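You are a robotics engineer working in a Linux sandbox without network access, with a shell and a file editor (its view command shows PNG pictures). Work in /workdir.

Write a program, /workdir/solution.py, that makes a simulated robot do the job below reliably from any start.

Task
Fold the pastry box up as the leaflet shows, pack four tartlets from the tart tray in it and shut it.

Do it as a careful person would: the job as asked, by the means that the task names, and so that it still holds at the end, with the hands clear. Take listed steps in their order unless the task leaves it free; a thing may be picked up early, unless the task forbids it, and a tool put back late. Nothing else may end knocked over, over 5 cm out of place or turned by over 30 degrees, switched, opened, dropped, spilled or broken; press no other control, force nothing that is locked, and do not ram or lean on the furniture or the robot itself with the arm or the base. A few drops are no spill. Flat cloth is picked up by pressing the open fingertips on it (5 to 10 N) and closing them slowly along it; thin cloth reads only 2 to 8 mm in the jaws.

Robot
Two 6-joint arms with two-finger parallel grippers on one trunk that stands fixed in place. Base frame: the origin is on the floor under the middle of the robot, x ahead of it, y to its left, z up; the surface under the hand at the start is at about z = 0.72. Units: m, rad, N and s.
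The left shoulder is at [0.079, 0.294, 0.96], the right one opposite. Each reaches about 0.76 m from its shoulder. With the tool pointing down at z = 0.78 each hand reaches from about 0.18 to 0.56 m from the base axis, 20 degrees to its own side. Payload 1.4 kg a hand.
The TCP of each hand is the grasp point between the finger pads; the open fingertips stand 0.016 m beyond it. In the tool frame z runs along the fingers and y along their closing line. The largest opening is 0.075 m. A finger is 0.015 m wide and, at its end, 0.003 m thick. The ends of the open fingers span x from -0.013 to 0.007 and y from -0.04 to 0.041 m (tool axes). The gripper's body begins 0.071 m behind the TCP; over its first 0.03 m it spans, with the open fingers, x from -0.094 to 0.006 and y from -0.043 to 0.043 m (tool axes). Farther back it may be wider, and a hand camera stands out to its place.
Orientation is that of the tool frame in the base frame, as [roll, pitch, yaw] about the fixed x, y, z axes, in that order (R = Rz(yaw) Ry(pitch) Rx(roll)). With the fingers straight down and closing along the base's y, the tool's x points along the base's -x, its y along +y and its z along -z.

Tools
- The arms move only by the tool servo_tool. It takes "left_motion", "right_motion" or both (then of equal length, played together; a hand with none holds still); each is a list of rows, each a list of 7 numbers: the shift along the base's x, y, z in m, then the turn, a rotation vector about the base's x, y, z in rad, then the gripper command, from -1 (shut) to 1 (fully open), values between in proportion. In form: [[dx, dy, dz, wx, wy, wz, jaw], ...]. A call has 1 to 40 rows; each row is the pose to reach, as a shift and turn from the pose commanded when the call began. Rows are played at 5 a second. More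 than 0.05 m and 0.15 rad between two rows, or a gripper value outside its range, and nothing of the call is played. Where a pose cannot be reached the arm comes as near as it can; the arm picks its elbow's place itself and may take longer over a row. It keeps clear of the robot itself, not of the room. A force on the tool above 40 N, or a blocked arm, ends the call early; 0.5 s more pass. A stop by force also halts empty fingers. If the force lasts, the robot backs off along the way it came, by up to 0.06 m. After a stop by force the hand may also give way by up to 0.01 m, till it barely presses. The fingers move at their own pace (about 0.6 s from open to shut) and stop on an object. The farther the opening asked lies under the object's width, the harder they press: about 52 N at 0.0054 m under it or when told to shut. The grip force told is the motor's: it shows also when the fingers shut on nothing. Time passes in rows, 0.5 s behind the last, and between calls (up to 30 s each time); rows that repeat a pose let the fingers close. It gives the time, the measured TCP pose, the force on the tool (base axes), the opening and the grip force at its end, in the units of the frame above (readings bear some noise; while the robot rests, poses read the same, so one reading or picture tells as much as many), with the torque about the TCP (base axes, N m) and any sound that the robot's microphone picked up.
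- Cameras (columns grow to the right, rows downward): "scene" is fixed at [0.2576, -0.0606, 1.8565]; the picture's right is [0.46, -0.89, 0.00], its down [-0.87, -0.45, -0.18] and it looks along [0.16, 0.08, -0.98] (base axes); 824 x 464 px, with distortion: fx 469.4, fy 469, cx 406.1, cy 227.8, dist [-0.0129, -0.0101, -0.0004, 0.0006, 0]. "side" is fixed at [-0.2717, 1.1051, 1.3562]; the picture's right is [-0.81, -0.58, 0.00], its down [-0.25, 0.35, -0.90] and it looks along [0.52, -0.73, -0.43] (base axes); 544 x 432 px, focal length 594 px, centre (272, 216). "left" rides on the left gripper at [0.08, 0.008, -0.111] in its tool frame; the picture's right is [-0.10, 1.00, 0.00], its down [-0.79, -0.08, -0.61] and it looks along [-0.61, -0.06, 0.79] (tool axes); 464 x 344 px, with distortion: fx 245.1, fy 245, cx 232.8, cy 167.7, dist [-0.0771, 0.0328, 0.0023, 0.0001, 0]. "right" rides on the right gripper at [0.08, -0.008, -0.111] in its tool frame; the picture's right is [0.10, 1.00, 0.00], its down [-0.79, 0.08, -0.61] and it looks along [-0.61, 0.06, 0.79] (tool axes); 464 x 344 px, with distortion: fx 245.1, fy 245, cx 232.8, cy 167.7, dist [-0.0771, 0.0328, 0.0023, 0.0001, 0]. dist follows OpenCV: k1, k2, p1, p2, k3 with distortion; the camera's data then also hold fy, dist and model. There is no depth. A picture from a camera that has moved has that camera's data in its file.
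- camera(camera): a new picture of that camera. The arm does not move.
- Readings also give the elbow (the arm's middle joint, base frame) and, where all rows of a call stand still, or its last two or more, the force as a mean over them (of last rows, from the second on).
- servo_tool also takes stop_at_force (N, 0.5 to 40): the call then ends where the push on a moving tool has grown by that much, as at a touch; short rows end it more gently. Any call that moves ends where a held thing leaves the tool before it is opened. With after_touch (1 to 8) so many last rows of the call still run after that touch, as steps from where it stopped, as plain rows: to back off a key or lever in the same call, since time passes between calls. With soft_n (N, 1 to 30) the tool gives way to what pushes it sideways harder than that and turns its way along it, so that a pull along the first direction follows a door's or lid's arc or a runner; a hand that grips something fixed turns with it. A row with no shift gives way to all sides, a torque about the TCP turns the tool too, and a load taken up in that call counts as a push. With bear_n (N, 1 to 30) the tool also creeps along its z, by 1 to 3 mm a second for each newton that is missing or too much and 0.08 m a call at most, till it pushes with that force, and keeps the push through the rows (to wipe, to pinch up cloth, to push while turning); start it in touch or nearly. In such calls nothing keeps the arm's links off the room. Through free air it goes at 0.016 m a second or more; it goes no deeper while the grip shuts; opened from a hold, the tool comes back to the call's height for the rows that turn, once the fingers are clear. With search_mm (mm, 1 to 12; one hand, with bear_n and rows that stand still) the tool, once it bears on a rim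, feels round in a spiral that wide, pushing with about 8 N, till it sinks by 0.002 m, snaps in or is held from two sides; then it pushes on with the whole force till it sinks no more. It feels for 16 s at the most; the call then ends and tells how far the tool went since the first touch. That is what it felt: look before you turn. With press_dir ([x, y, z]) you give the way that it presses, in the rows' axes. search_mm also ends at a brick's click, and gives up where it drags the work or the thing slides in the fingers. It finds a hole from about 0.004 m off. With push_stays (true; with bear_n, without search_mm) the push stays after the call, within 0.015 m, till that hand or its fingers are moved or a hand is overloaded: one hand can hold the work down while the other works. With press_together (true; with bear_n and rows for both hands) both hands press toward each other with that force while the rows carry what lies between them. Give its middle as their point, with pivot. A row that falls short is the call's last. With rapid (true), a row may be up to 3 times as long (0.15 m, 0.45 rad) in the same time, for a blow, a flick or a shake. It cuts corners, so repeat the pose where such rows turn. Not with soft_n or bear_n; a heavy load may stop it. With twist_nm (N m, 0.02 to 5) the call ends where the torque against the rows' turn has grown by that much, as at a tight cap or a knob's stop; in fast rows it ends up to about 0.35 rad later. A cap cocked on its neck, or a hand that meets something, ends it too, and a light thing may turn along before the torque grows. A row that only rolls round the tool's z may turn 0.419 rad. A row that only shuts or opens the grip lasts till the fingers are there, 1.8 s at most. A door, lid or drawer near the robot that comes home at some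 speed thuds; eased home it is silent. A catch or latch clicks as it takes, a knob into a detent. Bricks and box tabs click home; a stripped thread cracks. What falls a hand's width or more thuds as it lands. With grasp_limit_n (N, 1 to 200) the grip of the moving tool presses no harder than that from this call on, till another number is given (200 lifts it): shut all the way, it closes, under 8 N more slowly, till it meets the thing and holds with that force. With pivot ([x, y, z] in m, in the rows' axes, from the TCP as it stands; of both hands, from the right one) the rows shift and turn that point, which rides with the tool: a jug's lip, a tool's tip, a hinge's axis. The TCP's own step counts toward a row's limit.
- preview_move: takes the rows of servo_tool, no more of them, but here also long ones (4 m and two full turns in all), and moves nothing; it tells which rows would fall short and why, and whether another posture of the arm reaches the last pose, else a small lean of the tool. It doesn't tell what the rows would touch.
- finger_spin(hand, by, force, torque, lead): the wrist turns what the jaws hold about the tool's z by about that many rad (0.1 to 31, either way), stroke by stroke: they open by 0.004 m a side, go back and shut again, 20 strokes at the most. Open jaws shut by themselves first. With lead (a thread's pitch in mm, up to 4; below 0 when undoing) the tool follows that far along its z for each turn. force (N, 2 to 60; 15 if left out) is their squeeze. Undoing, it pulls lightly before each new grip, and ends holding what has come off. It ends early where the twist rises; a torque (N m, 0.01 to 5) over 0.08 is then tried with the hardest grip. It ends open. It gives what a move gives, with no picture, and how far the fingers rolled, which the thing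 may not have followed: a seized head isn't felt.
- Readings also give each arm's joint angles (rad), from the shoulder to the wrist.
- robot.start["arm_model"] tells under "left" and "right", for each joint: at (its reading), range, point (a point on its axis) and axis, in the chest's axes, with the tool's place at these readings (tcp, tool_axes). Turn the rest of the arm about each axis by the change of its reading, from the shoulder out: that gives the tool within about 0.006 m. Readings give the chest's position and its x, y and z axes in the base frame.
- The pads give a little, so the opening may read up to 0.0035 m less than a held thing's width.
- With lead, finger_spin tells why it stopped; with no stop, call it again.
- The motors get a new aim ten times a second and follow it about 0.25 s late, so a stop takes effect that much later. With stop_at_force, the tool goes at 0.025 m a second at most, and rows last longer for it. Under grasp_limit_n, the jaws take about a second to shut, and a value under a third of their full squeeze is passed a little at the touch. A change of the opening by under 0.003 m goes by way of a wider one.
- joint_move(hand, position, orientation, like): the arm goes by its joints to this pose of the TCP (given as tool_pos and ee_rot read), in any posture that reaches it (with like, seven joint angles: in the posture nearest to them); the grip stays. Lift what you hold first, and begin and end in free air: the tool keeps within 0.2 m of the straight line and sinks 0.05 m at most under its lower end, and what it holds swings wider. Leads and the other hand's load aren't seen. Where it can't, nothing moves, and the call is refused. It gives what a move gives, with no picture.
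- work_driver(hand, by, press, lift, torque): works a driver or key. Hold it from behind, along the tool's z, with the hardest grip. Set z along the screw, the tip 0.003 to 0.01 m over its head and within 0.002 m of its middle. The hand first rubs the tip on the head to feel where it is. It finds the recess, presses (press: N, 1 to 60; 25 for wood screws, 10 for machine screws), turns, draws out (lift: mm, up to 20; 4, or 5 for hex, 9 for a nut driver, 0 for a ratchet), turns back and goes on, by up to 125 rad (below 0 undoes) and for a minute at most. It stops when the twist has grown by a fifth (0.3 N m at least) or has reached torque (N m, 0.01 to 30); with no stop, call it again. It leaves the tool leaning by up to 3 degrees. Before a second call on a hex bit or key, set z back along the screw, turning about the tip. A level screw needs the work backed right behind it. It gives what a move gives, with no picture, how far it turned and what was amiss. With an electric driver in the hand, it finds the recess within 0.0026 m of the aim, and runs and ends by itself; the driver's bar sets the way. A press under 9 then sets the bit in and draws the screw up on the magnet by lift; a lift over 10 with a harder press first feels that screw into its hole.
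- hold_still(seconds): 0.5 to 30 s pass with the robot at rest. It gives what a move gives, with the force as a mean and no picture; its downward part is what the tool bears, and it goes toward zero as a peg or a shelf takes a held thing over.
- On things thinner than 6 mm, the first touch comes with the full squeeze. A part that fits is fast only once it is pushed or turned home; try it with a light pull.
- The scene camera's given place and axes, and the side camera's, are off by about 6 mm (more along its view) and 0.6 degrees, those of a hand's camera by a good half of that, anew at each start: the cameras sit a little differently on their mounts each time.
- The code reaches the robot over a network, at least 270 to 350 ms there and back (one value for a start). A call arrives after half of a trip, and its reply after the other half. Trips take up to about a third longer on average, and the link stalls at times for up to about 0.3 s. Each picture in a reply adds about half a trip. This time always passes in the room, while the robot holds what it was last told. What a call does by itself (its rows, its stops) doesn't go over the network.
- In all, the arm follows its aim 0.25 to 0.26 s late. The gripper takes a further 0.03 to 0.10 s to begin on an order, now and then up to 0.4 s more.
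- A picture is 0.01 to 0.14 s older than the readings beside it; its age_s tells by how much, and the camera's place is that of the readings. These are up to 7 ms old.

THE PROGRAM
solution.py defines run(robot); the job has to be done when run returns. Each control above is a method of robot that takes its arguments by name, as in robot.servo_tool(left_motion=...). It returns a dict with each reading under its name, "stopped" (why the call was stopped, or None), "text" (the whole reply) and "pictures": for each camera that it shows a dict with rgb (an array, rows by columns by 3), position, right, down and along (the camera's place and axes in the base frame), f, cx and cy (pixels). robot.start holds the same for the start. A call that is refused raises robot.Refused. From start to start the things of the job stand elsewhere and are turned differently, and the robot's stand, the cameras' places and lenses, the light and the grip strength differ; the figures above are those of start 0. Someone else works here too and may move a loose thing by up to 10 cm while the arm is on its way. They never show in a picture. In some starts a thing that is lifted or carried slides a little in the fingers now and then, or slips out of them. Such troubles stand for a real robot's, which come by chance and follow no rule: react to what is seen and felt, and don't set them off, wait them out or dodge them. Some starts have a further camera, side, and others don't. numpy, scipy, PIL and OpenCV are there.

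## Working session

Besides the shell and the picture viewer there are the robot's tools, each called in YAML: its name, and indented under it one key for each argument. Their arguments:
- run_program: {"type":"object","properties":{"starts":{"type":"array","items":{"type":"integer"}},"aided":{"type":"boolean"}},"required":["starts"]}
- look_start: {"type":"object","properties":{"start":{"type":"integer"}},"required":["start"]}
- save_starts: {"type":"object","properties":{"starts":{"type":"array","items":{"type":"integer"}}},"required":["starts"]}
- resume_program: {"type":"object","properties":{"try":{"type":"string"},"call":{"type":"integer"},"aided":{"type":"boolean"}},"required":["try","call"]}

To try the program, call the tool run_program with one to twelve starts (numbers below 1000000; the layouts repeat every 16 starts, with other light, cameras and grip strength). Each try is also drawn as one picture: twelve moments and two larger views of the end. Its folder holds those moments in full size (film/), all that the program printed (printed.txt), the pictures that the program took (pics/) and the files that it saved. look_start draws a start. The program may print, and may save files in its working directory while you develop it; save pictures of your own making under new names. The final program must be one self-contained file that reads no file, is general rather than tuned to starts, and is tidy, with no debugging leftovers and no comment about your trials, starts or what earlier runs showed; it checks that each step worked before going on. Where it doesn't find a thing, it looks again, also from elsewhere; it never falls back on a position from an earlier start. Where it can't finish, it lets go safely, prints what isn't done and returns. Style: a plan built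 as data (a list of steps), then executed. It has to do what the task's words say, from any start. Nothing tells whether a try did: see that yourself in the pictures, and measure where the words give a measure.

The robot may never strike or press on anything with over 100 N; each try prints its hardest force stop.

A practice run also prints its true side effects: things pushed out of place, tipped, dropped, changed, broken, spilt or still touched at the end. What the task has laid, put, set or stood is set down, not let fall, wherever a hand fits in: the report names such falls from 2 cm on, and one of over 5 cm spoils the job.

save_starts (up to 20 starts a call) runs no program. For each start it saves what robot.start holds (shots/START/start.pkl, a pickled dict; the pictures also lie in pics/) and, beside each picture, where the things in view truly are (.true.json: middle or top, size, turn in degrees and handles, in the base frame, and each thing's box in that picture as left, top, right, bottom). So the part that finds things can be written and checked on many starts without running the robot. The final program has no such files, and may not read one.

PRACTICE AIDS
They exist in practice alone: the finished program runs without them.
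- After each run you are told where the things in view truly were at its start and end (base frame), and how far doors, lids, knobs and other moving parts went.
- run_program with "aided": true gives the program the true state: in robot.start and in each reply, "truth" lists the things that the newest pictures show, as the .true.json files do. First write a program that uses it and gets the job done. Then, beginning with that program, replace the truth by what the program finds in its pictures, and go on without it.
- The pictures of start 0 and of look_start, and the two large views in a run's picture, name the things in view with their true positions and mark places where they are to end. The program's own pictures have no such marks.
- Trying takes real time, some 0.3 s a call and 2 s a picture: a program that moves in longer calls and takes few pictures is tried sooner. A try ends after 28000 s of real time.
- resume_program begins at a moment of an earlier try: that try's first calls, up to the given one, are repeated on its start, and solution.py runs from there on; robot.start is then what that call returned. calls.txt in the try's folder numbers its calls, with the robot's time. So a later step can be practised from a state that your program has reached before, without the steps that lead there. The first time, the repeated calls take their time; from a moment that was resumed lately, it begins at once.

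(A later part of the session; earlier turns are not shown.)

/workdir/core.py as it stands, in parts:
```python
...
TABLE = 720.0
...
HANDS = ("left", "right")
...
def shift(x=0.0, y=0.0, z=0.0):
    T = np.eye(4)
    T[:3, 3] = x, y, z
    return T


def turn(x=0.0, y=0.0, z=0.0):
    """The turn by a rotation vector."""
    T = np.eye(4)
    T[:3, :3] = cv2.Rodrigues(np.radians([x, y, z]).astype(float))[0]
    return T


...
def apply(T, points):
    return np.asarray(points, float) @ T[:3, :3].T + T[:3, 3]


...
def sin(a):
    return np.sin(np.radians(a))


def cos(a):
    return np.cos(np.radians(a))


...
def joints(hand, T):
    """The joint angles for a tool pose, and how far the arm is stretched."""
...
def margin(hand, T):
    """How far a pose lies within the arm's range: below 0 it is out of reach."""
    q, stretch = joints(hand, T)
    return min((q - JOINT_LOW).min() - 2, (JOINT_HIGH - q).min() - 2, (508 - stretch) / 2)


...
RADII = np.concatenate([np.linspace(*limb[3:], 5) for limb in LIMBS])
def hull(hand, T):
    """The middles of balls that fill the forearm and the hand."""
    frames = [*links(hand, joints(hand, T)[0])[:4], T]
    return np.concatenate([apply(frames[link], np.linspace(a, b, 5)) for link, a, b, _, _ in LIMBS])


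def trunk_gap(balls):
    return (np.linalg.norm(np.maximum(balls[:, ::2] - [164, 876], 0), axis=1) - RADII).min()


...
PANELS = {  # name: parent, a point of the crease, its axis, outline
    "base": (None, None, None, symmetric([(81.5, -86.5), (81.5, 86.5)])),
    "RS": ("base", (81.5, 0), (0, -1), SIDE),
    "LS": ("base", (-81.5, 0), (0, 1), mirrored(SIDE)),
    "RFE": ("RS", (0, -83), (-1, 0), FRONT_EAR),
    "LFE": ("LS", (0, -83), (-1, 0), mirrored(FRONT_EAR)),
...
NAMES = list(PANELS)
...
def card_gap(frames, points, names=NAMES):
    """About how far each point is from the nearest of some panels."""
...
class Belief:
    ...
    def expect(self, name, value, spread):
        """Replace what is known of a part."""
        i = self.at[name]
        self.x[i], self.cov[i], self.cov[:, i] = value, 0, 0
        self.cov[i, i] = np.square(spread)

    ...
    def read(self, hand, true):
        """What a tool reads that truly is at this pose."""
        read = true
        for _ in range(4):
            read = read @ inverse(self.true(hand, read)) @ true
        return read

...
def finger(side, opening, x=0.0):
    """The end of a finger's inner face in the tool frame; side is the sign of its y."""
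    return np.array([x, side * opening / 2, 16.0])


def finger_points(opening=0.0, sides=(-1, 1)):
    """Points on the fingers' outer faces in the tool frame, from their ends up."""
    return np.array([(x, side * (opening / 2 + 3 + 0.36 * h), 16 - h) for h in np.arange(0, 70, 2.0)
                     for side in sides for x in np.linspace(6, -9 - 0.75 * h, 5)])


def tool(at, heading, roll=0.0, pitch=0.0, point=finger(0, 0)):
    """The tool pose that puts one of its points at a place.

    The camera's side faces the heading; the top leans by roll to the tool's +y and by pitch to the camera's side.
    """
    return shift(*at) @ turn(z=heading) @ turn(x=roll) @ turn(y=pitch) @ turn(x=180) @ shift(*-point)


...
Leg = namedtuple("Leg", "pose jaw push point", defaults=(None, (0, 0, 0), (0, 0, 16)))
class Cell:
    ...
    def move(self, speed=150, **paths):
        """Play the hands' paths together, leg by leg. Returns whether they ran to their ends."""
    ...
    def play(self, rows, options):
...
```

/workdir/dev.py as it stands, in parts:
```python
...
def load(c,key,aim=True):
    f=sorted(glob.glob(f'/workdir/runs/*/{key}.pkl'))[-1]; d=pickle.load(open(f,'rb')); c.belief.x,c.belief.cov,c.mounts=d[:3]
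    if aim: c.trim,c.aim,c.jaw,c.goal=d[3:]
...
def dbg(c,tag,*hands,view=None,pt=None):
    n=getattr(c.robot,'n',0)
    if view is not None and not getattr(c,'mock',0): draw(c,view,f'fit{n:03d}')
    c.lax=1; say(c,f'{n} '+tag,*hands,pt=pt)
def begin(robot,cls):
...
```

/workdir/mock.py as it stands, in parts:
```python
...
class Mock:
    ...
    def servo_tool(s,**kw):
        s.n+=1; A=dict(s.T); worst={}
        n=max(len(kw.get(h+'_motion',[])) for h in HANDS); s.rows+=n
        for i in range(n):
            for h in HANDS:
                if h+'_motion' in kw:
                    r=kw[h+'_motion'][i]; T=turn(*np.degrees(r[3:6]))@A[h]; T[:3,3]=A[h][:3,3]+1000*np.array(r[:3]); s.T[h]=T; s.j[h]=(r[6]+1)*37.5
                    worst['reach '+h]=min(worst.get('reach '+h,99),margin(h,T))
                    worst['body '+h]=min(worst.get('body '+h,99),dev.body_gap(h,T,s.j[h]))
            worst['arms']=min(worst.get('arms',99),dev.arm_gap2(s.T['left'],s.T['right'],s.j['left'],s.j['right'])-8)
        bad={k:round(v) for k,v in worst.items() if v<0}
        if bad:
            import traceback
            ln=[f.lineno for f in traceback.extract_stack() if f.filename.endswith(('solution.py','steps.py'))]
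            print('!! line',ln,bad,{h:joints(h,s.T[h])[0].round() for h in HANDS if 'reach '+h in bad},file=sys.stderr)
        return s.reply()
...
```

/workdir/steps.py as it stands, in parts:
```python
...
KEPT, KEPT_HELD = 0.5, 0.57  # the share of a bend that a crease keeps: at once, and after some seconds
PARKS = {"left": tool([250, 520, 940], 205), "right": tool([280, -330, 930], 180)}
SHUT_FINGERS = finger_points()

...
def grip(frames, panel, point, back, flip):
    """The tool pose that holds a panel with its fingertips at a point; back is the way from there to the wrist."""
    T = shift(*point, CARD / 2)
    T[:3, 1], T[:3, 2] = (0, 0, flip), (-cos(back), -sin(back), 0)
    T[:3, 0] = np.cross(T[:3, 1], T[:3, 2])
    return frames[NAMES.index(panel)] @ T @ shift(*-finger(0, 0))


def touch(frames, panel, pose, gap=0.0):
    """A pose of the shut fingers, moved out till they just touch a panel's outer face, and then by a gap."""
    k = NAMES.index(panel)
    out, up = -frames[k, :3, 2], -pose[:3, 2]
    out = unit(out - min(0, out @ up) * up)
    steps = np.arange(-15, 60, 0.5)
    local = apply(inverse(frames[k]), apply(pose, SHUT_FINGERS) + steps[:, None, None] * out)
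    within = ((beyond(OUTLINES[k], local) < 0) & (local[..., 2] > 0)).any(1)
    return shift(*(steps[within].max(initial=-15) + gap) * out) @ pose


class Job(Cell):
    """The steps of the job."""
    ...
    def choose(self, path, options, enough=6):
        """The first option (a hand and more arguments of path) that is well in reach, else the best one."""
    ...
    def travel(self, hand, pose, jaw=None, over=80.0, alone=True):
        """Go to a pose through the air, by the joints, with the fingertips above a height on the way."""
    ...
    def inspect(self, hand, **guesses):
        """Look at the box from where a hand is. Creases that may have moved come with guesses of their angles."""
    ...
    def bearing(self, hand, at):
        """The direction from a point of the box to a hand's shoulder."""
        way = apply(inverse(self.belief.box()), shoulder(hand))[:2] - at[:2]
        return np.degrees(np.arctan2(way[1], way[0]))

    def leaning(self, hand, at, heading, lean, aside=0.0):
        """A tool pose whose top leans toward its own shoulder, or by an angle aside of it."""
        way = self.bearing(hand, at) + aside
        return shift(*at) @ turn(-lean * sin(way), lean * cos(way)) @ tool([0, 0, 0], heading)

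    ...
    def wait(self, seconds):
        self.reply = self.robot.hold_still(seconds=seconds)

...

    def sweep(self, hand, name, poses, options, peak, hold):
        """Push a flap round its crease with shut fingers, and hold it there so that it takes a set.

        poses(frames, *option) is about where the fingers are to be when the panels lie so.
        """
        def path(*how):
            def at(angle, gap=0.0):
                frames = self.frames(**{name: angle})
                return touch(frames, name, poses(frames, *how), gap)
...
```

resume_program:
  try: "056_start6"
  call: 65
  aided: true

```text
start 6: the program ran to its end; ended at 195 s after 34 calls; force stops 0; side effects: none; picture: runs/057_start6/film.png
truly, at the start (base frame, m): pastry box middle [0.465, 0.142, 0.721], turned -3.0 degrees; tartlet middle [0.422, -0.109, 0.733], turned -98.0 degrees; pastry box inside top [0.465, 0.144, 0.723], turned -3.0 degrees; tartlet middle [0.499, -0.111, 0.733], turned -75.0 degrees; tartlet middle [0.649, -0.132, 0.733], turned -29.0 degrees; tartlet middle [0.573, -0.13, 0.733], turned -52.0 degrees; pastry box left front ear middle [0.359, 0.042, 0.721], turned to 0.0 degrees (shut 90.0, open 0.0); pastry box left side middle [0.365, 0.148, 0.721], turned to 0.0 degrees (shut 90.0, open 0.0); pastry box inner wall middle [0.456, -0.006, 0.721], turned to 0.0 degrees (shut 90.0, open 0.0); pastry box wall top middle [0.457, 0.015, 0.721], turned to 0.0 degrees (shut 90.0, open 0.0); pastry box left back ear middle [0.371, 0.252, 0.721], turned to 0.0 degrees (shut 90.0, open 0.0); tart tray middle [0.536, -0.12, 0.724], turned -98.0 degrees; pastry box front wall middle [0.459, 0.037, 0.721], turned to -0.0 degrees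 (shut 90.0, open 0.0); pastry box back wall middle [0.47, 0.247, 0.721], turned to -0.0 degrees (shut 90.0, open 0.0); hopper lid middle [0.46, -0.407, 0.736], turned -90.0 degrees; pastry box right front ear middle [0.558, 0.031, 0.721], turned to 0.0 degrees (shut 90.0, open 0.0)
truly, at the end (base frame, m): pastry box middle [0.4, 0.163, 0.721], turned -11.0 degrees; tartlet middle [0.422, -0.109, 0.733], turned -98.0 degrees; pastry box inside top [0.4, 0.164, 0.723], turned -11.0 degrees; tartlet middle [0.499, -0.111, 0.733], turned -75.0 degrees; tartlet middle [0.649, -0.132, 0.733], turned -29.0 degrees; tartlet middle [0.573, -0.13, 0.733], turned -52.0 degrees; pastry box right back ear middle [0.518, 0.245, 0.73], turned to 22.6 degrees (shut 90.0, open 0.0); pastry box right side middle [0.498, 0.144, 0.722], turned to 0.0 degrees (shut 90.0, open 0.0); pastry box back wall middle [0.42, 0.266, 0.722], turned to 0.0 degrees (shut 90.0, open 0.0); pastry box right lid wing middle [0.529, 0.35, 0.722], turned to 0.0 degrees (shut 90.0, open 0.0); pastry box lid middle [0.439, 0.364, 0.722], turned to -0.0 degrees (shut 90.0, open 0.0); pastry box left back ear middle [0.327, 0.281, 0.739], turned to 28.8 degrees (shut 90.0, open 0.0); pastry box right front ear middle [0.478, 0.04, 0.722], turned to 0.1 degrees (shut 90.0, open 0.0); pastry box left side middle [0.303, 0.181, 0.729], turned to 25.1 degrees (shut 90.0, open 0.0); pastry box front wall middle [0.38, 0.059, 0.722], turned to 0.2 degrees (shut 90.0, open 0.0); pastry box left lid wing middle [0.35, 0.384, 0.722], turned to 0.0 degrees (shut 90.0, open 0.0)
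truly, parts that move: pastry box left front ear turns from 90 (shut) to 0 (open) degrees: 0 at the start, 0 to 0 on the way, 0 at the end; pastry box left side turns from 90 (shut) to 0 (open) degrees: 0 at the start, -0.1 to 48.6 on the way, 25.1 at the end; pastry box inner wall turns from 90 (shut) to 0 (open) degrees: 0 at the start, 0 to 0 on the way, -0 at the end; pastry box wall top turns from 90 (shut) to 0 (open) degrees: 0 at the start, 0 to 0 on the way, -0 at the end; pastry box left back ear turns from 90 (shut) to 0 (open) degrees: 0 at the start, 0 to 53.5 on the way, 28.8 at the end; pastry box front wall turns from 90 (shut) to 0 (open) degrees: -0 at the start, -0 to 0.2 on the way, 0.2 at the end; pastry box back wall turns from 90 (shut) to 0 (open) degrees: -0 at the start, -0 to 0.2 on the way, 0 at the end; pastry box right front ear turns from 90 (shut) to 0 (open) degrees: 0 at the start, 0 to 0.1 on the way, 0.1 at the end
resumed 056_start6/state_0065.pkl 0.0049
choose left 270 15 0 slack 7
67 see 0.82 d1.5  | box 16 -8 1 y-2 t0 LS26 LBE29 
68 down | l -130.3 35.3 -2.7 F -1 0 -1 w0.0 g40 | box 16 -8 1 y-2 t0 LS26 LBE29 
69 leg -122 35 0 | l -124.2 35.0 -0.1 F -1 -1 -0 w0.0 g41 | box 16 -8 1 y-2 t0 LS26 LBE29 
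70 leg -114 35 11 | l -116.0 35.5 10.1 F -1 -1 -2 w0.0 g40 | box 16 -8 1 y-2 t0 LS26 LBE29 
71 leg -108 35 18 | l -114.9 35.8 14.9 F -1 -1 -3 w0.0 g40 | box 16 -8 1 y-2 t0 LS29 LBE29 
72 leg -101 35 22 | l -114.0 36.3 16.9 F -3 0 -2 w0.0 g41 | box 16 -8 1 y-2 t0 LS32 LBE29 
73 leg -93 35 25 | l -112.3 36.5 18.9 F -5 0 -1 w0.0 g40 | box 16 -8 1 y-2 t0 LS36 LBE29 
74 leg -85 35 27 | l -111.7 36.8 19.3 F -4 -0 -0 w0.0 g41 | box 16 -8 1 y-2 t0 LS37 LBE29 
75 leg -78 35 27 | l -111.2 37.5 17.7 F -3 -0 -1 w0.0 g40 | box 17 -8 1 y-3 t0 LS34 LBE29 
76 leg -72 35 25 | l -111.2 39.1 13.6 F -6 -0 1 w0.0 g40 | box 18 -9 1 y-3 t0 LS28 LBE29 
77 leg -66 35 22 | l -111.8 39.0 9.1 F -7 2 4 w0.0 g40 | box 19 -9 1 y-3 t0 LS20 LBE29 
78 leg -62 35 16 | l -113.3 39.2 3.3 F -7 1 4 w0.0 g40 | box 19 -9 1 y-3 t0 LS11 LBE29 
78 swept | l -113.3 39.2 3.3 F -7 1 4 w0.0 g40 | box 19 -9 1 y-3 t0 LS11 LBE29 
79 held | l -112.3 39.3 3.4 F -6 1 3 w0.0 g40 | box 20 -9 1 y-4 t0 LS11 LBE29 
81 see 0.96 d1.7  | box 16 -7 1 y-3 t0 LS25 LBE29 
== step 0 fold_side ['left', 'LS', 84] call 82 t160 | box 16 -7 1 y-3 t0 LS25 LBE29 
== step 1 let_go [] call 84 t165 | box 16 -7 1 y-3 t0 LS25 LBE29 
choose left 90 10 slack 16
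87 see 0.94 d0.4  | box 15 -9 1 y-2 t0 LBE29 LS25 
91 closed | l 98.0 104.7 -5.3 F 1 -1 19 w45.7 g9 | box 15 -8 1 y-2 t0 LBE29 LS25 
92 rolled | l 98.5 101.2 0.3 F 3 2 19 w45.3 g6 | box 15 -8 1 y-2 t0 RBE15 LBE29 LS25 
93 rolled | l 98.5 98.7 5.2 F 0 -0 19 w42.1 g7 | box 15 -7 2 y-2 t0 RBE29 LBE29 LS25 
94 rolled | l 99.3 95.0 11.9 F 1 1 15 w39.5 g11 | box 15 -8 2 y-2 t0 RBE43 LBE29 LS25 
95 rolled | l 99.5 93.1 14.2 F -3 2 12 w39.5 g11 | box 15 -7 2 y-2 t0 RBE52 LBE29 LS25 
98 see 0.95 d0.9  | box 14 -8 1 y-2 t0 RBE23 LBE29 LS25 
== step 2 pinch_up ['RBE'] call 99 t194 | box 14 -8 1 y-2 t0 RBE23 LBE29 LS25
```

```bash
cd /workdir && python3 - <<'EOF'
s=open('core.py').read()
old=s[s.index("def finger_points("):s.index("def tool(at, heading,")]
s=s.replace(old,'''def finger_points(side, opening):
    """Points on a finger's faces in the tool frame, from its end up."""
    return np.array([(x, side * (opening / 2 + y), 16 - h) for h in np.arange(0, 70, 2.0)
                     for y in (0, 3 + 0.36 * h) for x in np.linspace(6, -9 - 0.75 * h, 4)])


''')
open('core.py','w').write(s)
s=open('steps.py').read()
s=s.replace("SHUT_FINGERS = finger_points()","SHUT_FINGERS = np.r_[finger_points(1, 0), finger_points(-1, 0)]")
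s=s.replace('''def touch(frames, panel, pose, gap=0.0):
    """A pose of the shut fingers, moved out till they just touch a panel's outer face, and then by a gap."""''','''def touch(frames, panel, pose, points, gap=0.0):
    """A tool pose, moved out till some of its points just touch a panel's outer face, and then by a gap."""''').replace("apply(pose, SHUT_FINGERS) + steps","apply(pose, points) + steps")
s=s[:s.index("    def sweep(self")]+'''    def sweep(self, hand, name, place, options, peak, force, seconds):
        """Push a flap round its crease with a finger, and hold it there so that it takes a set.

        place(angle, gap, *option) is the leg that brings the finger to the flap, or near it, at that angle.
        """
        def path(*how):
            def pressing(angle):
                push = force * max(angle - start + 20, KEPT * angle) / 70
                return place(angle, 0, *how)._replace(push=push * self.frames(**{name: angle})[NAMES.index(name)][:3, 2])

            def above(leg):
                return leg._replace(pose=shift(z=55 - apply(leg.pose, leg.point)[2]) @ leg.pose)
            start = self.belief[name]
            first, last = place(start, 11, *how), place(KEPT_HELD * peak, 10, *how)
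            back = [place(angle, 0, *how) for angle in np.linspace(peak, KEPT_HELD * peak, 4)[1:]]
            return [above(first), first, *map(pressing, np.linspace(start, peak, 2 + int((peak - start) / 15)))], [
                *back, last, above(last)]
        _, *how = self.choose(lambda *how: path(*how)[0], [(hand, *option) for option in options])
        self.travel(hand, *path(*how)[0][0][:2], over=55)
        self.inspect(hand)
        there, back = path(*how)
        self.move(90, **{hand: there[:2]})
        dbg(self, "down", hand, pt=there[0].point)  # DEV
        for leg in there[2:]:
            self.move(40, **{hand: [leg]})
            dbg(self, "leg " + " ".join(f"{x:.0f}" for x in apply(leg.pose, leg.point)), hand, pt=leg.point)  # DEV
        self.wait(seconds)
        dbg(self, "held", hand, pt=leg.point)  # DEV
        self.move(120, **{hand: back})
        self.inspect(hand, **{name: (KEPT_HELD * peak,)})

    def fold_side(self, hand, side, goal):
        s, y = np.sign(PANELS[side][1][0]), 35 * np.sign(cos(self.belief["box"][2])) * (1 if hand == "left" else -1)

        def place(angle, gap, heading, out, aside):
            frames, outer = self.frames(**{side: angle}), s * (1 if heading == 90 else -1)
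            overlap = np.interp(angle, [60, 120], [17, 10])
            near, edge = apply(frames[NAMES.index(side)], [(s * (118.5 - overlap), y, 0), (s * 118.5, y, 0)])
            near[2] = max(0, min(near[2], edge[2] - overlap * sin(max(angle, 90))))
            pose = shift(*near) @ turn(y=s * out) @ turn(x=-aside * np.sign(y)) @ tool([0, 0, 0], heading, point=finger(outer, 60))
            return Leg(touch(frames, side, pose, finger_points(outer, 60), gap), 60, point=finger(outer, 60))
        options = [(heading, out, aside) for out in (25, 18, 10, 3, -5) for aside in (0, 15, 30) for heading in (90, 270)]
        self.sweep(hand, side, place, options, goal / KEPT_HELD, 1.6, 8)

    def fold_ear(self, hand, ear, goal):
        s, e = np.sign(PANELS[ear][3][1])

        def place(angle, gap, heading, lean):
            frames = self.frames(**{ear: angle})
            at = apply(frames[NAMES.index(ear)], (s * 98, e * 113, 0))
            return Leg(touch(frames, ear, self.leaning(hand, [*at[:2], 13], heading, lean), SHUT_FINGERS, gap), 0)
        natural = self.bearing(hand, (s * 80, e * 80))
        options = [(natural + turned, lean) for lean in (0, 10, 20, 30) for turned in (0, 30, -30, 60, -60)]
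        self.sweep(hand, ear, place, options, goal / KEPT_HELD, 0.5, 4)
'''
open('steps.py','w').write(s)
EOF
cat > solution.py <<'EOF'
import sys; sys.path.insert(0,'/workdir')
from dev import *
from steps import *
J=Job
def run(robot):
    job=begin(robot,Job)
    play(job,[(J.lever_up,'RS','RBE'),(J.hold,'right',(0,-45)),(J.fold_side,'left','LS',84),(J.fold_side,'left','RS',84)],0)
EOF
python3 mock.py 6 2>&1 | head -30
```

```text
!! line [7, 220, 105] {'body left': -64} {}
!! line [7, 223] {'body left': -65} {}
!! line [7, 225] {'body left': -65} {}
!! line [7, 227] {'reach left': -4, 'body left': -94} {'left': array([-111.,   10.,  172.,  -23.,  132.,  -79.])}
!! line [7, 231] {'reach left': -4, 'body left': -91} {'left': array([-71., -28., 174.,   2.,  88., -54.])}
!! line [7, 232, 178, 105] {'body left': -74} {}
!! line [7, 246, 84, 111, 105] {'body left': -65} {}
!! line [7, 246, 105] {'body right': -89} {}
!! line [7, 248] {'body right': -95} {}
!! line [7, 299, 275, 105] {'body left': -96, 'arms': -44} {}
!! line [7, 299, 278] {'body left': -96} {}
!! line [7, 299, 281] {'body left': -93} {}
!! line [7, 299, 281] {'body left': -89} {}
!! line [7, 299, 281] {'body left': -92} {}
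!! line [7, 299, 281] {'body left': -95} {}
!! line [7, 299, 281] {'body left': -90} {}
!! line [7, 299, 281] {'body left': -95} {}
!! line [7, 299, 281] {'body left': -95} {}
!! line [7, 299, 281] {'body left': -94} {}
!! line [7, 299, 281] {'body left': -95} {}
!! line [7, 299, 281] {'body left': -90} {}
!! line [7, 299, 281] {'body left': -92} {}
!! line [7, 299, 285] {'body left': -96} {}
!! line [7, 299, 275, 105] {'body left': -96, 'arms': -26} {}
!! line [7, 299, 278] {'body left': -95} {}
!! line [7, 299, 281] {'body left': -96} {}
!! line [7, 299, 281] {'body left': -91} {}
!! line [7, 299, 281] {'body left': -87} {}
!! line [7, 299, 281] {'body left': -93} {}
!! line [7, 299, 281] {'body left': -95} {}
```

resume_program:
  try: "057_start6"
  call: 99
  aided: true

```text
start 6: the program ran to its end; ended at 307 s after 52 calls; force stops 2, the hardest at 40 N; side effects: tart box is still touched; picture: runs/058_start6/film.png
truly, at the start (base frame, m): pastry box middle [0.465, 0.142, 0.721], turned -3.0 degrees; tartlet middle [0.422, -0.109, 0.733], turned -98.0 degrees; pastry box inside top [0.465, 0.144, 0.723], turned -3.0 degrees; tartlet middle [0.499, -0.111, 0.733], turned -75.0 degrees; tartlet middle [0.649, -0.132, 0.733], turned -29.0 degrees; tartlet middle [0.573, -0.13, 0.733], turned -52.0 degrees; pastry box left front ear middle [0.359, 0.042, 0.721], turned to 0.0 degrees (shut 90.0, open 0.0); pastry box left side middle [0.365, 0.148, 0.721], turned to 0.0 degrees (shut 90.0, open 0.0); pastry box inner wall middle [0.456, -0.006, 0.721], turned to 0.0 degrees (shut 90.0, open 0.0); pastry box wall top middle [0.457, 0.015, 0.721], turned to 0.0 degrees (shut 90.0, open 0.0); pastry box left back ear middle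 [0.371, 0.252, 0.721], turned to 0.0 degrees (shut 90.0, open 0.0); tart tray middle [0.536, -0.12, 0.724], turned -98.0 degrees; pastry box front wall middle [0.459, 0.037, 0.721], turned to -0.0 degrees (shut 90.0, open 0.0); pastry box back wall middle [0.47, 0.247, 0.721], turned to -0.0 degrees (shut 90.0, open 0.0); hopper lid middle [0.46, -0.407, 0.736], turned -90.0 degrees; pastry box right front ear middle [0.558, 0.031, 0.721], turned to 0.0 degrees (shut 90.0, open 0.0)
truly, at the end (base frame, m): pastry box middle [0.416, 0.154, 0.721], turned -11.0 degrees; tartlet middle [0.422, -0.109, 0.733], turned -98.0 degrees; pastry box inside top [0.416, 0.155, 0.723], turned -11.0 degrees; tartlet middle [0.499, -0.111, 0.733], turned -75.0 degrees; tartlet middle [0.649, -0.132, 0.733], turned -29.0 degrees; tartlet middle [0.573, -0.13, 0.733], turned -52.0 degrees; pastry box front wall middle [0.396, 0.05, 0.722], turned to 0.2 degrees (shut 90.0, open 0.0); pastry box wall top middle [0.392, 0.029, 0.722], turned to -0.0 degrees (shut 90.0, open 0.0); pastry box right side middle [0.511, 0.135, 0.732], turned to 35.9 degrees (shut 90.0, open 0.0); pastry box right back ear middle [0.524, 0.236, 0.741], turned to 32.1 degrees (shut 90.0, open 0.0); pastry box inner wall middle [0.387, 0.008, 0.722], turned to -0.0 degrees (shut 90.0, open 0.0); pastry box right front ear middle [0.49, 0.031, 0.732], turned to 0.1 degrees (shut 90.0, open 0.0); pastry box left front ear middle [0.299, 0.069, 0.729], turned to 0.0 degrees (shut 90.0, open 0.0); pastry box back wall middle [0.436, 0.257, 0.721], turned to 0.0 degrees (shut 90.0, open 0.0); pastry box left side middle [0.319, 0.173, 0.729], turned to 23.2 degrees (shut 90.0, open 0.0); pastry box right lid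 wing middle [0.545, 0.34, 0.722], turned to 0.1 degrees (shut 90.0, open 0.0)
truly, parts that move: pastry box left front ear turns from 90 (shut) to 0 (open) degrees: 0 at the start, 0 to 0 on the way, 0 at the end; pastry box left side turns from 90 (shut) to 0 (open) degrees: 0 at the start, 0 to 40.1 on the way, 23.2 at the end; pastry box inner wall turns from 90 (shut) to 0 (open) degrees: 0 at the start, 0 to 0 on the way, -0 at the end; pastry box wall top turns from 90 (shut) to 0 (open) degrees: 0 at the start, 0 to 0 on the way, -0 at the end; pastry box left back ear turns from 90 (shut) to 0 (open) degrees: 0 at the start, 0 to 28.9 on the way, 28.7 at the end; pastry box front wall turns from 90 (shut) to 0 (open) degrees: -0 at the start, -0 to 0.2 on the way, 0.2 at the end; pastry box back wall turns from 90 (shut) to 0 (open) degrees: -0 at the start, -0 to 0.6 on the way, 0 at the end; pastry box right front ear turns from 90 (shut) to 0 (open) degrees: 0 at the start, 0 to 0.1 on the way, 0.1 at the end
E29 RS28 
121 leg -107 35 -3 | l -116.0 35.3 0.9 F -9 4 20 w59.8 | box 16 -7 1 y-3 t0 LS19 LBE29 RS28 
122 leg -102 35 4 | l -115.5 35.6 2.1 F -6 2 8 w59.8 | box 16 -7 1 y-3 t0 LS19 LBE29 RS28 
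123 leg -97 35 11 | l -109.6 36.1 6.0 F -2 1 -1 w60.0 | box 16 -7 1 y-3 t0 LS23 LBE29 RS28 
124 leg -91 35 18 | l -107.3 36.1 10.6 F -2 1 -2 w60.0 | box 17 -7 1 y-3 t0 LS30 LBE29 RS28 
125 leg -87 35 23 | l -105.5 36.3 13.9 F -3 0 2 w60.1 g2 | box 17 -7 1 y-3 t0 LS37 LBE29 RS28 
126 leg -82 35 25 | l -104.3 37.4 15.4 F -5 -0 -4 w60.1 | box 17 -7 1 y-3 t0 LS39 LBE29 RS28 
127 leg -75 35 26 | l -103.3 37.5 15.5 F -5 1 -0 w60.1 g2 | box 17 -7 1 y-3 t0 LS40 LBE29 RS28 
128 leg -69 35 26 | l -99.5 40.2 14.2 F -4 0 -2 w60.1 g2 | box 20 -7 1 y-4 t0 LS39 LBE29 RS28 
129 leg -64 35 22 | l -101.7 39.7 7.9 F -6 2 2 w60.1 g2 | box 20 -7 1 y-4 t0 LS31 LBE29 RS28 
130 leg -59 35 17 | l -101.2 39.5 2.4 F -8 1 1 w60.1 g2 | box 21 -7 1 y-4 t0 LS28 LBE29 RS28 
131 held | l -100.6 39.5 2.3 F -5 2 2 w60.1 g2 | box 21 -7 1 y-5 t0 LS28 LBE29 RS28 
133 see 0.92 d1.7  | box 17 -7 1 y-3 t0 LS23 LBE29 RS28 RBE32 
== step 2 fold_side ['left', 'LS', 84] call 134 t267 | box 17 -7 1 y-3 t0 LS23 LBE29 RS28 RBE32 
choose left 90 10 30 slack 10
136 see 0.83 d0.8  | box 14 -7 1 y-3 t0 RBE32 RS28 LS23 
137 down | l 122.0 46.9 2.3 F 5 -0 4 w59.7 | box 14 -7 1 y-3 t0 RBE32 RS28 LS23 
138 leg 111 42 -6 | l 119.8 44.0 2.8 F 3 0 2 w59.8 | box 14 -7 1 y-3 t0 RBE32 RS28 LS23 
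139 leg 106 38 4 | l 112.6 42.5 4.0 F 4 1 -2 w59.9 | box 14 -7 1 y-3 t0 RBE32 RS28 LS23 
140 leg 101 36 12 | l 109.3 42.1 8.2 F -1 0 -2 w59.7 | box 14 -7 1 y-3 t0 RBE32 RS36 LS23 
141 leg 94 35 18 | l 106.1 41.9 13.6 F 5 2 -2 w60.1 g2 | box 14 -7 1 y-3 t0 RBE32 RS44 LS23 
142 leg 87 35 23 | l 101.9 42.3 16.9 F 6 2 -2 w60.1 g2 | box 14 -7 1 y-2 t0 RBE32 RS52 LS23 
143 leg 82 35 26 | l 96.3 45.0 18.8 F 7 1 -3 w60.1 g2 | box 12 -7 1 y-1 t0 RBE32 RS56 LS23 
144 leg 76 35 27 | l 92.0 45.2 19.5 F 2 1 -1 w60.3 g3 | box 11 -7 1 y-1 t0 RBE32 RS61 LS23 
145 leg 70 35 26 | l 88.1 46.2 20.9 F 6 1 -1 w60.3 g3 | box 10 -6 1 y0 t0 RBE32 RS65 LS23 
146 leg 65 35 23 | l 87.0 46.1 20.9 F 7 2 0 w60.3 g3 | box 10 -6 1 y0 t0 RBE32 RS66 LS23 
147 leg 61 35 19 | l 88.1 45.9 18.4 F 8 2 -0 w60.3 g3 | box 10 -6 1 y0 t0 RBE32 RS64 LS23 
148 held | l 87.4 46.0 18.4 F 5 1 2 w60.3 g2 | box 9 -6 1 y0 t0 RBE32 RS65 LS23 
150 see 0.80 d1.5  | box 13 -6 1 y-1 t0 RS36 RBE32 LS23 
== step 3 fold_side ['left', 'RS', 84] call 151 t306 | box 13 -6 1 y-1 t0 RS36 RBE32 LS23
```

```bash
cd /workdir && sed -n 1,22p runs/058_start6/printed.txt | cut -c1-160; python3 - <<'EOF'
import pickle,numpy as np
from core import *
np.set_printoptions(precision=2,suppress=True,linewidth=200)
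for r in ('055','053'):
    for h,aim,read,F,T,tag in pickle.load(open(f'runs/{r}_start6/log.pkl','rb')):
        print(r,tag.ljust(14),'F',np.array(F),'T',np.array(T),'dq',joints(h,aim)[0]-joints(h,read)[0])
EOF
```

```text
resumed 057_start6/state_0099.pkl 0.0046
choose left 50 -1 0 slack 7
101 see 0.92 d1.1  | box 4 -13 1 y-2 t0 RBE22 LBE29 LS23 
  !! 104 stopped in row 1 (left hand): the force on the tool passed its limit at 40 N (the readings
  !! 105 stopped in row 2 (left hand): the force on the tool passed its limit at 40 N (the readings
106 clamped | l 103.1 88.4 19.5 F 8 2 2 w1.8 g59 | box 10 -21 1 y-2 t0 RBE56 RS1 LBE29 LS23 
108 turned | l 96.7 96.2 37.0 F 3 1 2 w1.8 g59 | box 37 -13 1 y-3 t0 RBE59 RS52 LBE29 LS23 
choose left 0 85 slack 25
111 see 0.97 d0.9  | box 15 -8 2 y-2 t0 RBE32 RS28 LBE29 LS23 
== step 0 lever_up ['RS', 'RBE'] call 112 t219 | box 15 -8 2 y-2 t0 RBE32 RS28 LBE29 LS23 
choose right 190 30 39 slack 20
115 see 0.96 d1.0  | box 15 -7 2 y-3 t0 RS28 LS23 RBE32 LBE29 
116 pinned | r 1.4 -47.4 -0.8 F -3 -3 15 w0.0 g41 | box 15 -7 1 y-3 t0 RS28 LS23 RBE32 LBE29 
== step 1 hold ['right'] call 117 t233 | box 15 -7 1 y-3 t0 RS28 LS23 RBE32 LBE29 
choose left 270 25 0 slack 11
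119 see 0.96 d1.3  | box 16 -7 1 y-3 t0 LS23 LBE29 RS28 RBE32 
120 down | l -116.2 35.6 0.4 F -11 6 27 w59.3 | box 16 -7 1 y-3 t0 LS19 LBE29 RS28 
121 leg -107 35 -3 | l -116.0 35.3 0.9 F -9 4 20 w59.8 | box 16 -7 1 y-3 t0 LS19 LBE29 RS28 
122 leg -102 35 4 | l -115.5 35.6 2.1 F -6 2 8 w59.8 | box 16 -7 1 y-3 t0 LS19 LBE29 RS28 
123 leg -97 35 11 | l -109.6 36.1 6.0 F -2 1 -1 w60.0 | box 16 -7 1 y-3 t0 LS23 LBE29 RS28 
124 leg -91 35 18 | l -107.3 36.1 10.6 F -2 1 -2 w60.0 | box 17 -7 1 y-3 t0 LS30 LBE29 RS28 
125 leg -87 35 23 | l -105.5 36.3 13.9 F -3 0 2 w60.1 g2 | box 17 -7 1 y-3 t0 LS37 LBE29 RS28 
055 46 clamped     F [-0.3 -0.1  1.6] T [-0.01 -0.07  0.03] dq [-0.08  0.56 -0.08  1.06 -0.45 -0.04]
055 47 at 124      F [-3.8  1.4  1.4] T [-0.03 -0.21  0.01] dq [ 0.3   0.77 -0.08  0.82 -1.07  0.57]
055 48 released    F [ 0.   0.  -1.1] T [0.03 0.02 0.  ] dq [-0.07 -0.18  0.13 -0.32  0.07  0.01]
055 49 5 s         F [-0.9  0.1  0.3] T [-0.02  0.02  0.01] dq [-0.06 -0.19  0.14 -0.32  0.07  0.03]
055 52 at 124      F [-1.5  0.8  2. ] T [ 0.09 -0.25  0.03] dq [ 0.4   0.98 -0.4   0.4  -1.56  1.11]
055 53 released    F [0.5 0.2 0.6] T [0.01 0.04 0.04] dq [-0.22 -0.47  0.2  -0.43  0.31 -0.04]
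055 54 5 s         F [ 0.  -0.2 -0.1] T [ 0.03  0.03 -0.02] dq [-0.21 -0.47  0.24 -0.47  0.31 -0.04]
055 56 at 124      F [-3.4  0.1  1.4] T [ 0.19 -0.27  0.  ] dq [ 0.28  0.87 -0.31  0.38 -1.49  1.08]
055 57 held        F [-0.3  0.5  0.6] T [ 0.   -0.14  0.02] dq [ 0.05  0.84 -0.43  0.61 -0.9   0.84]
055 58 released    F [ 0.4  0.3 -0.4] T [0.01 0.01 0.  ] dq [ 0.05 -0.16 -0.05 -0.01  0.08  0.15]
055 59 5 s         F [ 0.3 -0.7  0.1] T [ 0.04  0.03 -0.01] dq [ 0.05 -0.14 -0.09  0.01  0.08  0.15]
055 61 at 124      F [-3.1  0.8  0.9] T [ 0.03 -0.18  0.02] dq [ 0.02  0.93 -0.76  1.03 -0.7   0.25]
055 62 released    F [-0.6 -0.9  0.8] T [ 0.01  0.02 -0.01] dq [-0.1  -0.41  0.19 -0.24  0.04 -0.14]
055 63 5 s         F [ 0.4 -0.6 -0.6] T [ 0.01 -0.01  0.04] dq [-0.06 -0.38  0.13 -0.12 -0.03 -0.11]
053 46 clamped     F [-0.5 -0.2  1.7] T [-0.11 -0.04  0.01] dq [ 0.1   0.51 -0.11  0.93  0.4   0.15]
053 47 at 105      F [ 0.4 -0.2  0.1] T [ 0.11 -0.16  0.01] dq [ 0.17  0.92  0.01  0.34  0.14 -0.12]
053 48 held        F [-0.4 -1.1  1.9] T [ 0.11 -0.14  0.  ] dq [ 0.06  0.85 -0.01  0.42  0.13 -0.18]
053 49 released    F [ 0.3 -0.3  0.5] T [ 0.    0.01 -0.01] dq [ 0.07 -0.02 -0.17  0.21  0.05  0.07]
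053 51 at 130      F [-2.4 -0.3  1.8] T [-0.05 -0.22  0.03] dq [-0.02  1.05 -0.66  1.41 -0.08 -0.13]
053 52 released    F [-2.3 -1.6  0.9] T [ 0.   -0.02  0.02] dq [-0.13 -0.06 -0.22  0.02  0.76 -0.01]
053 54 at 150      F [-11.7   2.4  21.4] T [ 0.73 -1.37  0.09] dq [0. 0. 0. 0. 0. 0.]
053 55 released    F [-13.1   2.5  22.5] T [ 0.74 -1.46  0.02] dq [0. 0. 0. 0. 0. 0.]
053 57 at 150      F [-9.1  1.1 19.5] T [ 0.5  -1.5  -0.02] dq [0. 0. 0. 0. 0. 0.]
053 58 held        F [-9.   2.8 19.2] T [ 0.36 -1.14 -0.05] dq [-0.05 -0.17  0.19  0.01  0.13  0.12]
053 59 released    F [-12.    3.2  25.6] T [ 0.35 -1.39 -0.05] dq [0. 0. 0. 0. 0. 0.]
```

```bash
cd /workdir && cat > t5.py <<'EOF'
import sys,pickle,time
from steps import *
import mock,dev
j=Job(mock.Mock(6)); 
def ok(hand,T,F,names):
    W=j.belief.box()@T; H=hull(hand,W); B=j.belief.box()@F
    return min(margin(hand,W),trunk_gap(H)/2+3,((H[:,2]-RADII)[:-10].min()-TABLE-6)/2,(card_gap(B,H[:-10],names)-RADII[:-10]).min()/2)
def span(f,lo,hi):
    a=np.arange(lo,hi+1,5); m=np.array([f(x) for x in a])>1
    return a,m
if sys.argv[1]=='side':
  for box in ((400,170,0),(370,170,0),(400,60,0),(400,170,15),(400,170,-15)):
    j.belief.expect('box',box,1)
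    for side in ('LS','RS'):
        s=np.sign(PANELS[side][1][0]); res=[]
        for hand in HANDS:
          for flip in (1,-1):
            for pitch in range(-60,61,15):
              for y in (-50,0,50):
                def f(a):
                    F=j.frames(**{'LS':55,'RS':55,side:a}); return ok(hand,grip(F,side,(s*95,y),90-s*(90+pitch),flip),F,[n for n in NAMES])
                if f(100)<=1: continue
                a,m=span(f,60,155); i=list(a).index(100); lo=hi=i
                while lo>0 and m[lo-1]: lo-=1
                while hi<len(a)-1 and m[hi+1]: hi+=1
                if a[lo]<=85: res.append((int(a[hi]),-int(a[lo]),hand[0],flip,pitch,y))
        print(box,side,sorted(res)[::-1][:5])
EOF
time python3 t5.py side
```

```text
(400, 170, 0) LS [(140, -60, 'r', -1, 45, -50), (140, -60, 'l', 1, -30, 0), (140, -60, 'l', 1, -30, -50), (140, -60, 'l', 1, -45, 50), (135, -60, 'r', -1, 45, 0)]
(400, 170, 0) RS [(145, -70, 'l', 1, 0, 50), (145, -70, 'l', 1, 0, 0), (145, -70, 'l', -1, -15, 50), (145, -70, 'l', -1, -30, 50), (145, -70, 'l', -1, -30, 0)]
(370, 170, 0) LS [(145, -60, 'l', 1, -30, -50), (140, -60, 'l', 1, 0, 50), (140, -60, 'l', 1, -15, 0), (140, -60, 'l', 1, -15, -50), (140, -65, 'r', -1, 45, 0)]
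(370, 170, 0) RS [(145, -65, 'l', 1, 0, 50), (145, -65, 'l', 1, 0, 0), (145, -65, 'l', -1, -15, 50), (145, -65, 'l', -1, -15, 0), (145, -65, 'l', -1, -30, 50)]
(400, 60, 0) LS [(140, -60, 'r', -1, 45, 0), (140, -60, 'r', -1, 45, -50), (140, -60, 'r', -1, 30, -50), (140, -60, 'l', 1, -30, 50), (140, -60, 'l', 1, -30, 0)]
(400, 60, 0) RS [(145, -70, 'l', -1, -30, 50), (145, -75, 'l', 1, 0, 50), (145, -75, 'l', -1, -15, 50), (145, -75, 'l', -1, -30, 0), (145, -80, 'r', 1, 30, -50)]
(400, 170, 15) LS [(145, -60, 'l', 1, -30, 0), (145, -60, 'l', 1, -30, -50), (145, -65, 'l', 1, -30, 50), (140, -60, 'l', 1, -15, 50), (140, -60, 'l', 1, -15, 0)]
(400, 170, 15) RS [(145, -60, 'l', -1, -30, 0), (145, -65, 'l', 1, 0, 50), (145, -65, 'l', -1, -15, 50), (145, -65, 'l', -1, -30, -50), (145, -70, 'l', -1, 0, 50)]
(400, 170, -15) LS [(145, -60, 'r', -1, 30, -50), (140, -60, 'r', -1, 45, 0), (140, -65, 'r', -1, 45, -50), (135, -60, 'l', 1, -30, -50), (130, -60, 'l', 1, 15, 50)]
(400, 170, -15) RS [(145, -75, 'l', 1, 30, 50), (145, -75, 'l', 1, 15, 50), (145, -75, 'l', 1, 15, 0), (145, -75, 'l', 1, 0, 50), (145, -75, 'l', 1, 0, 0)]
real	0m8.674s
user	0m8.527s
sys	0m0.131s
```

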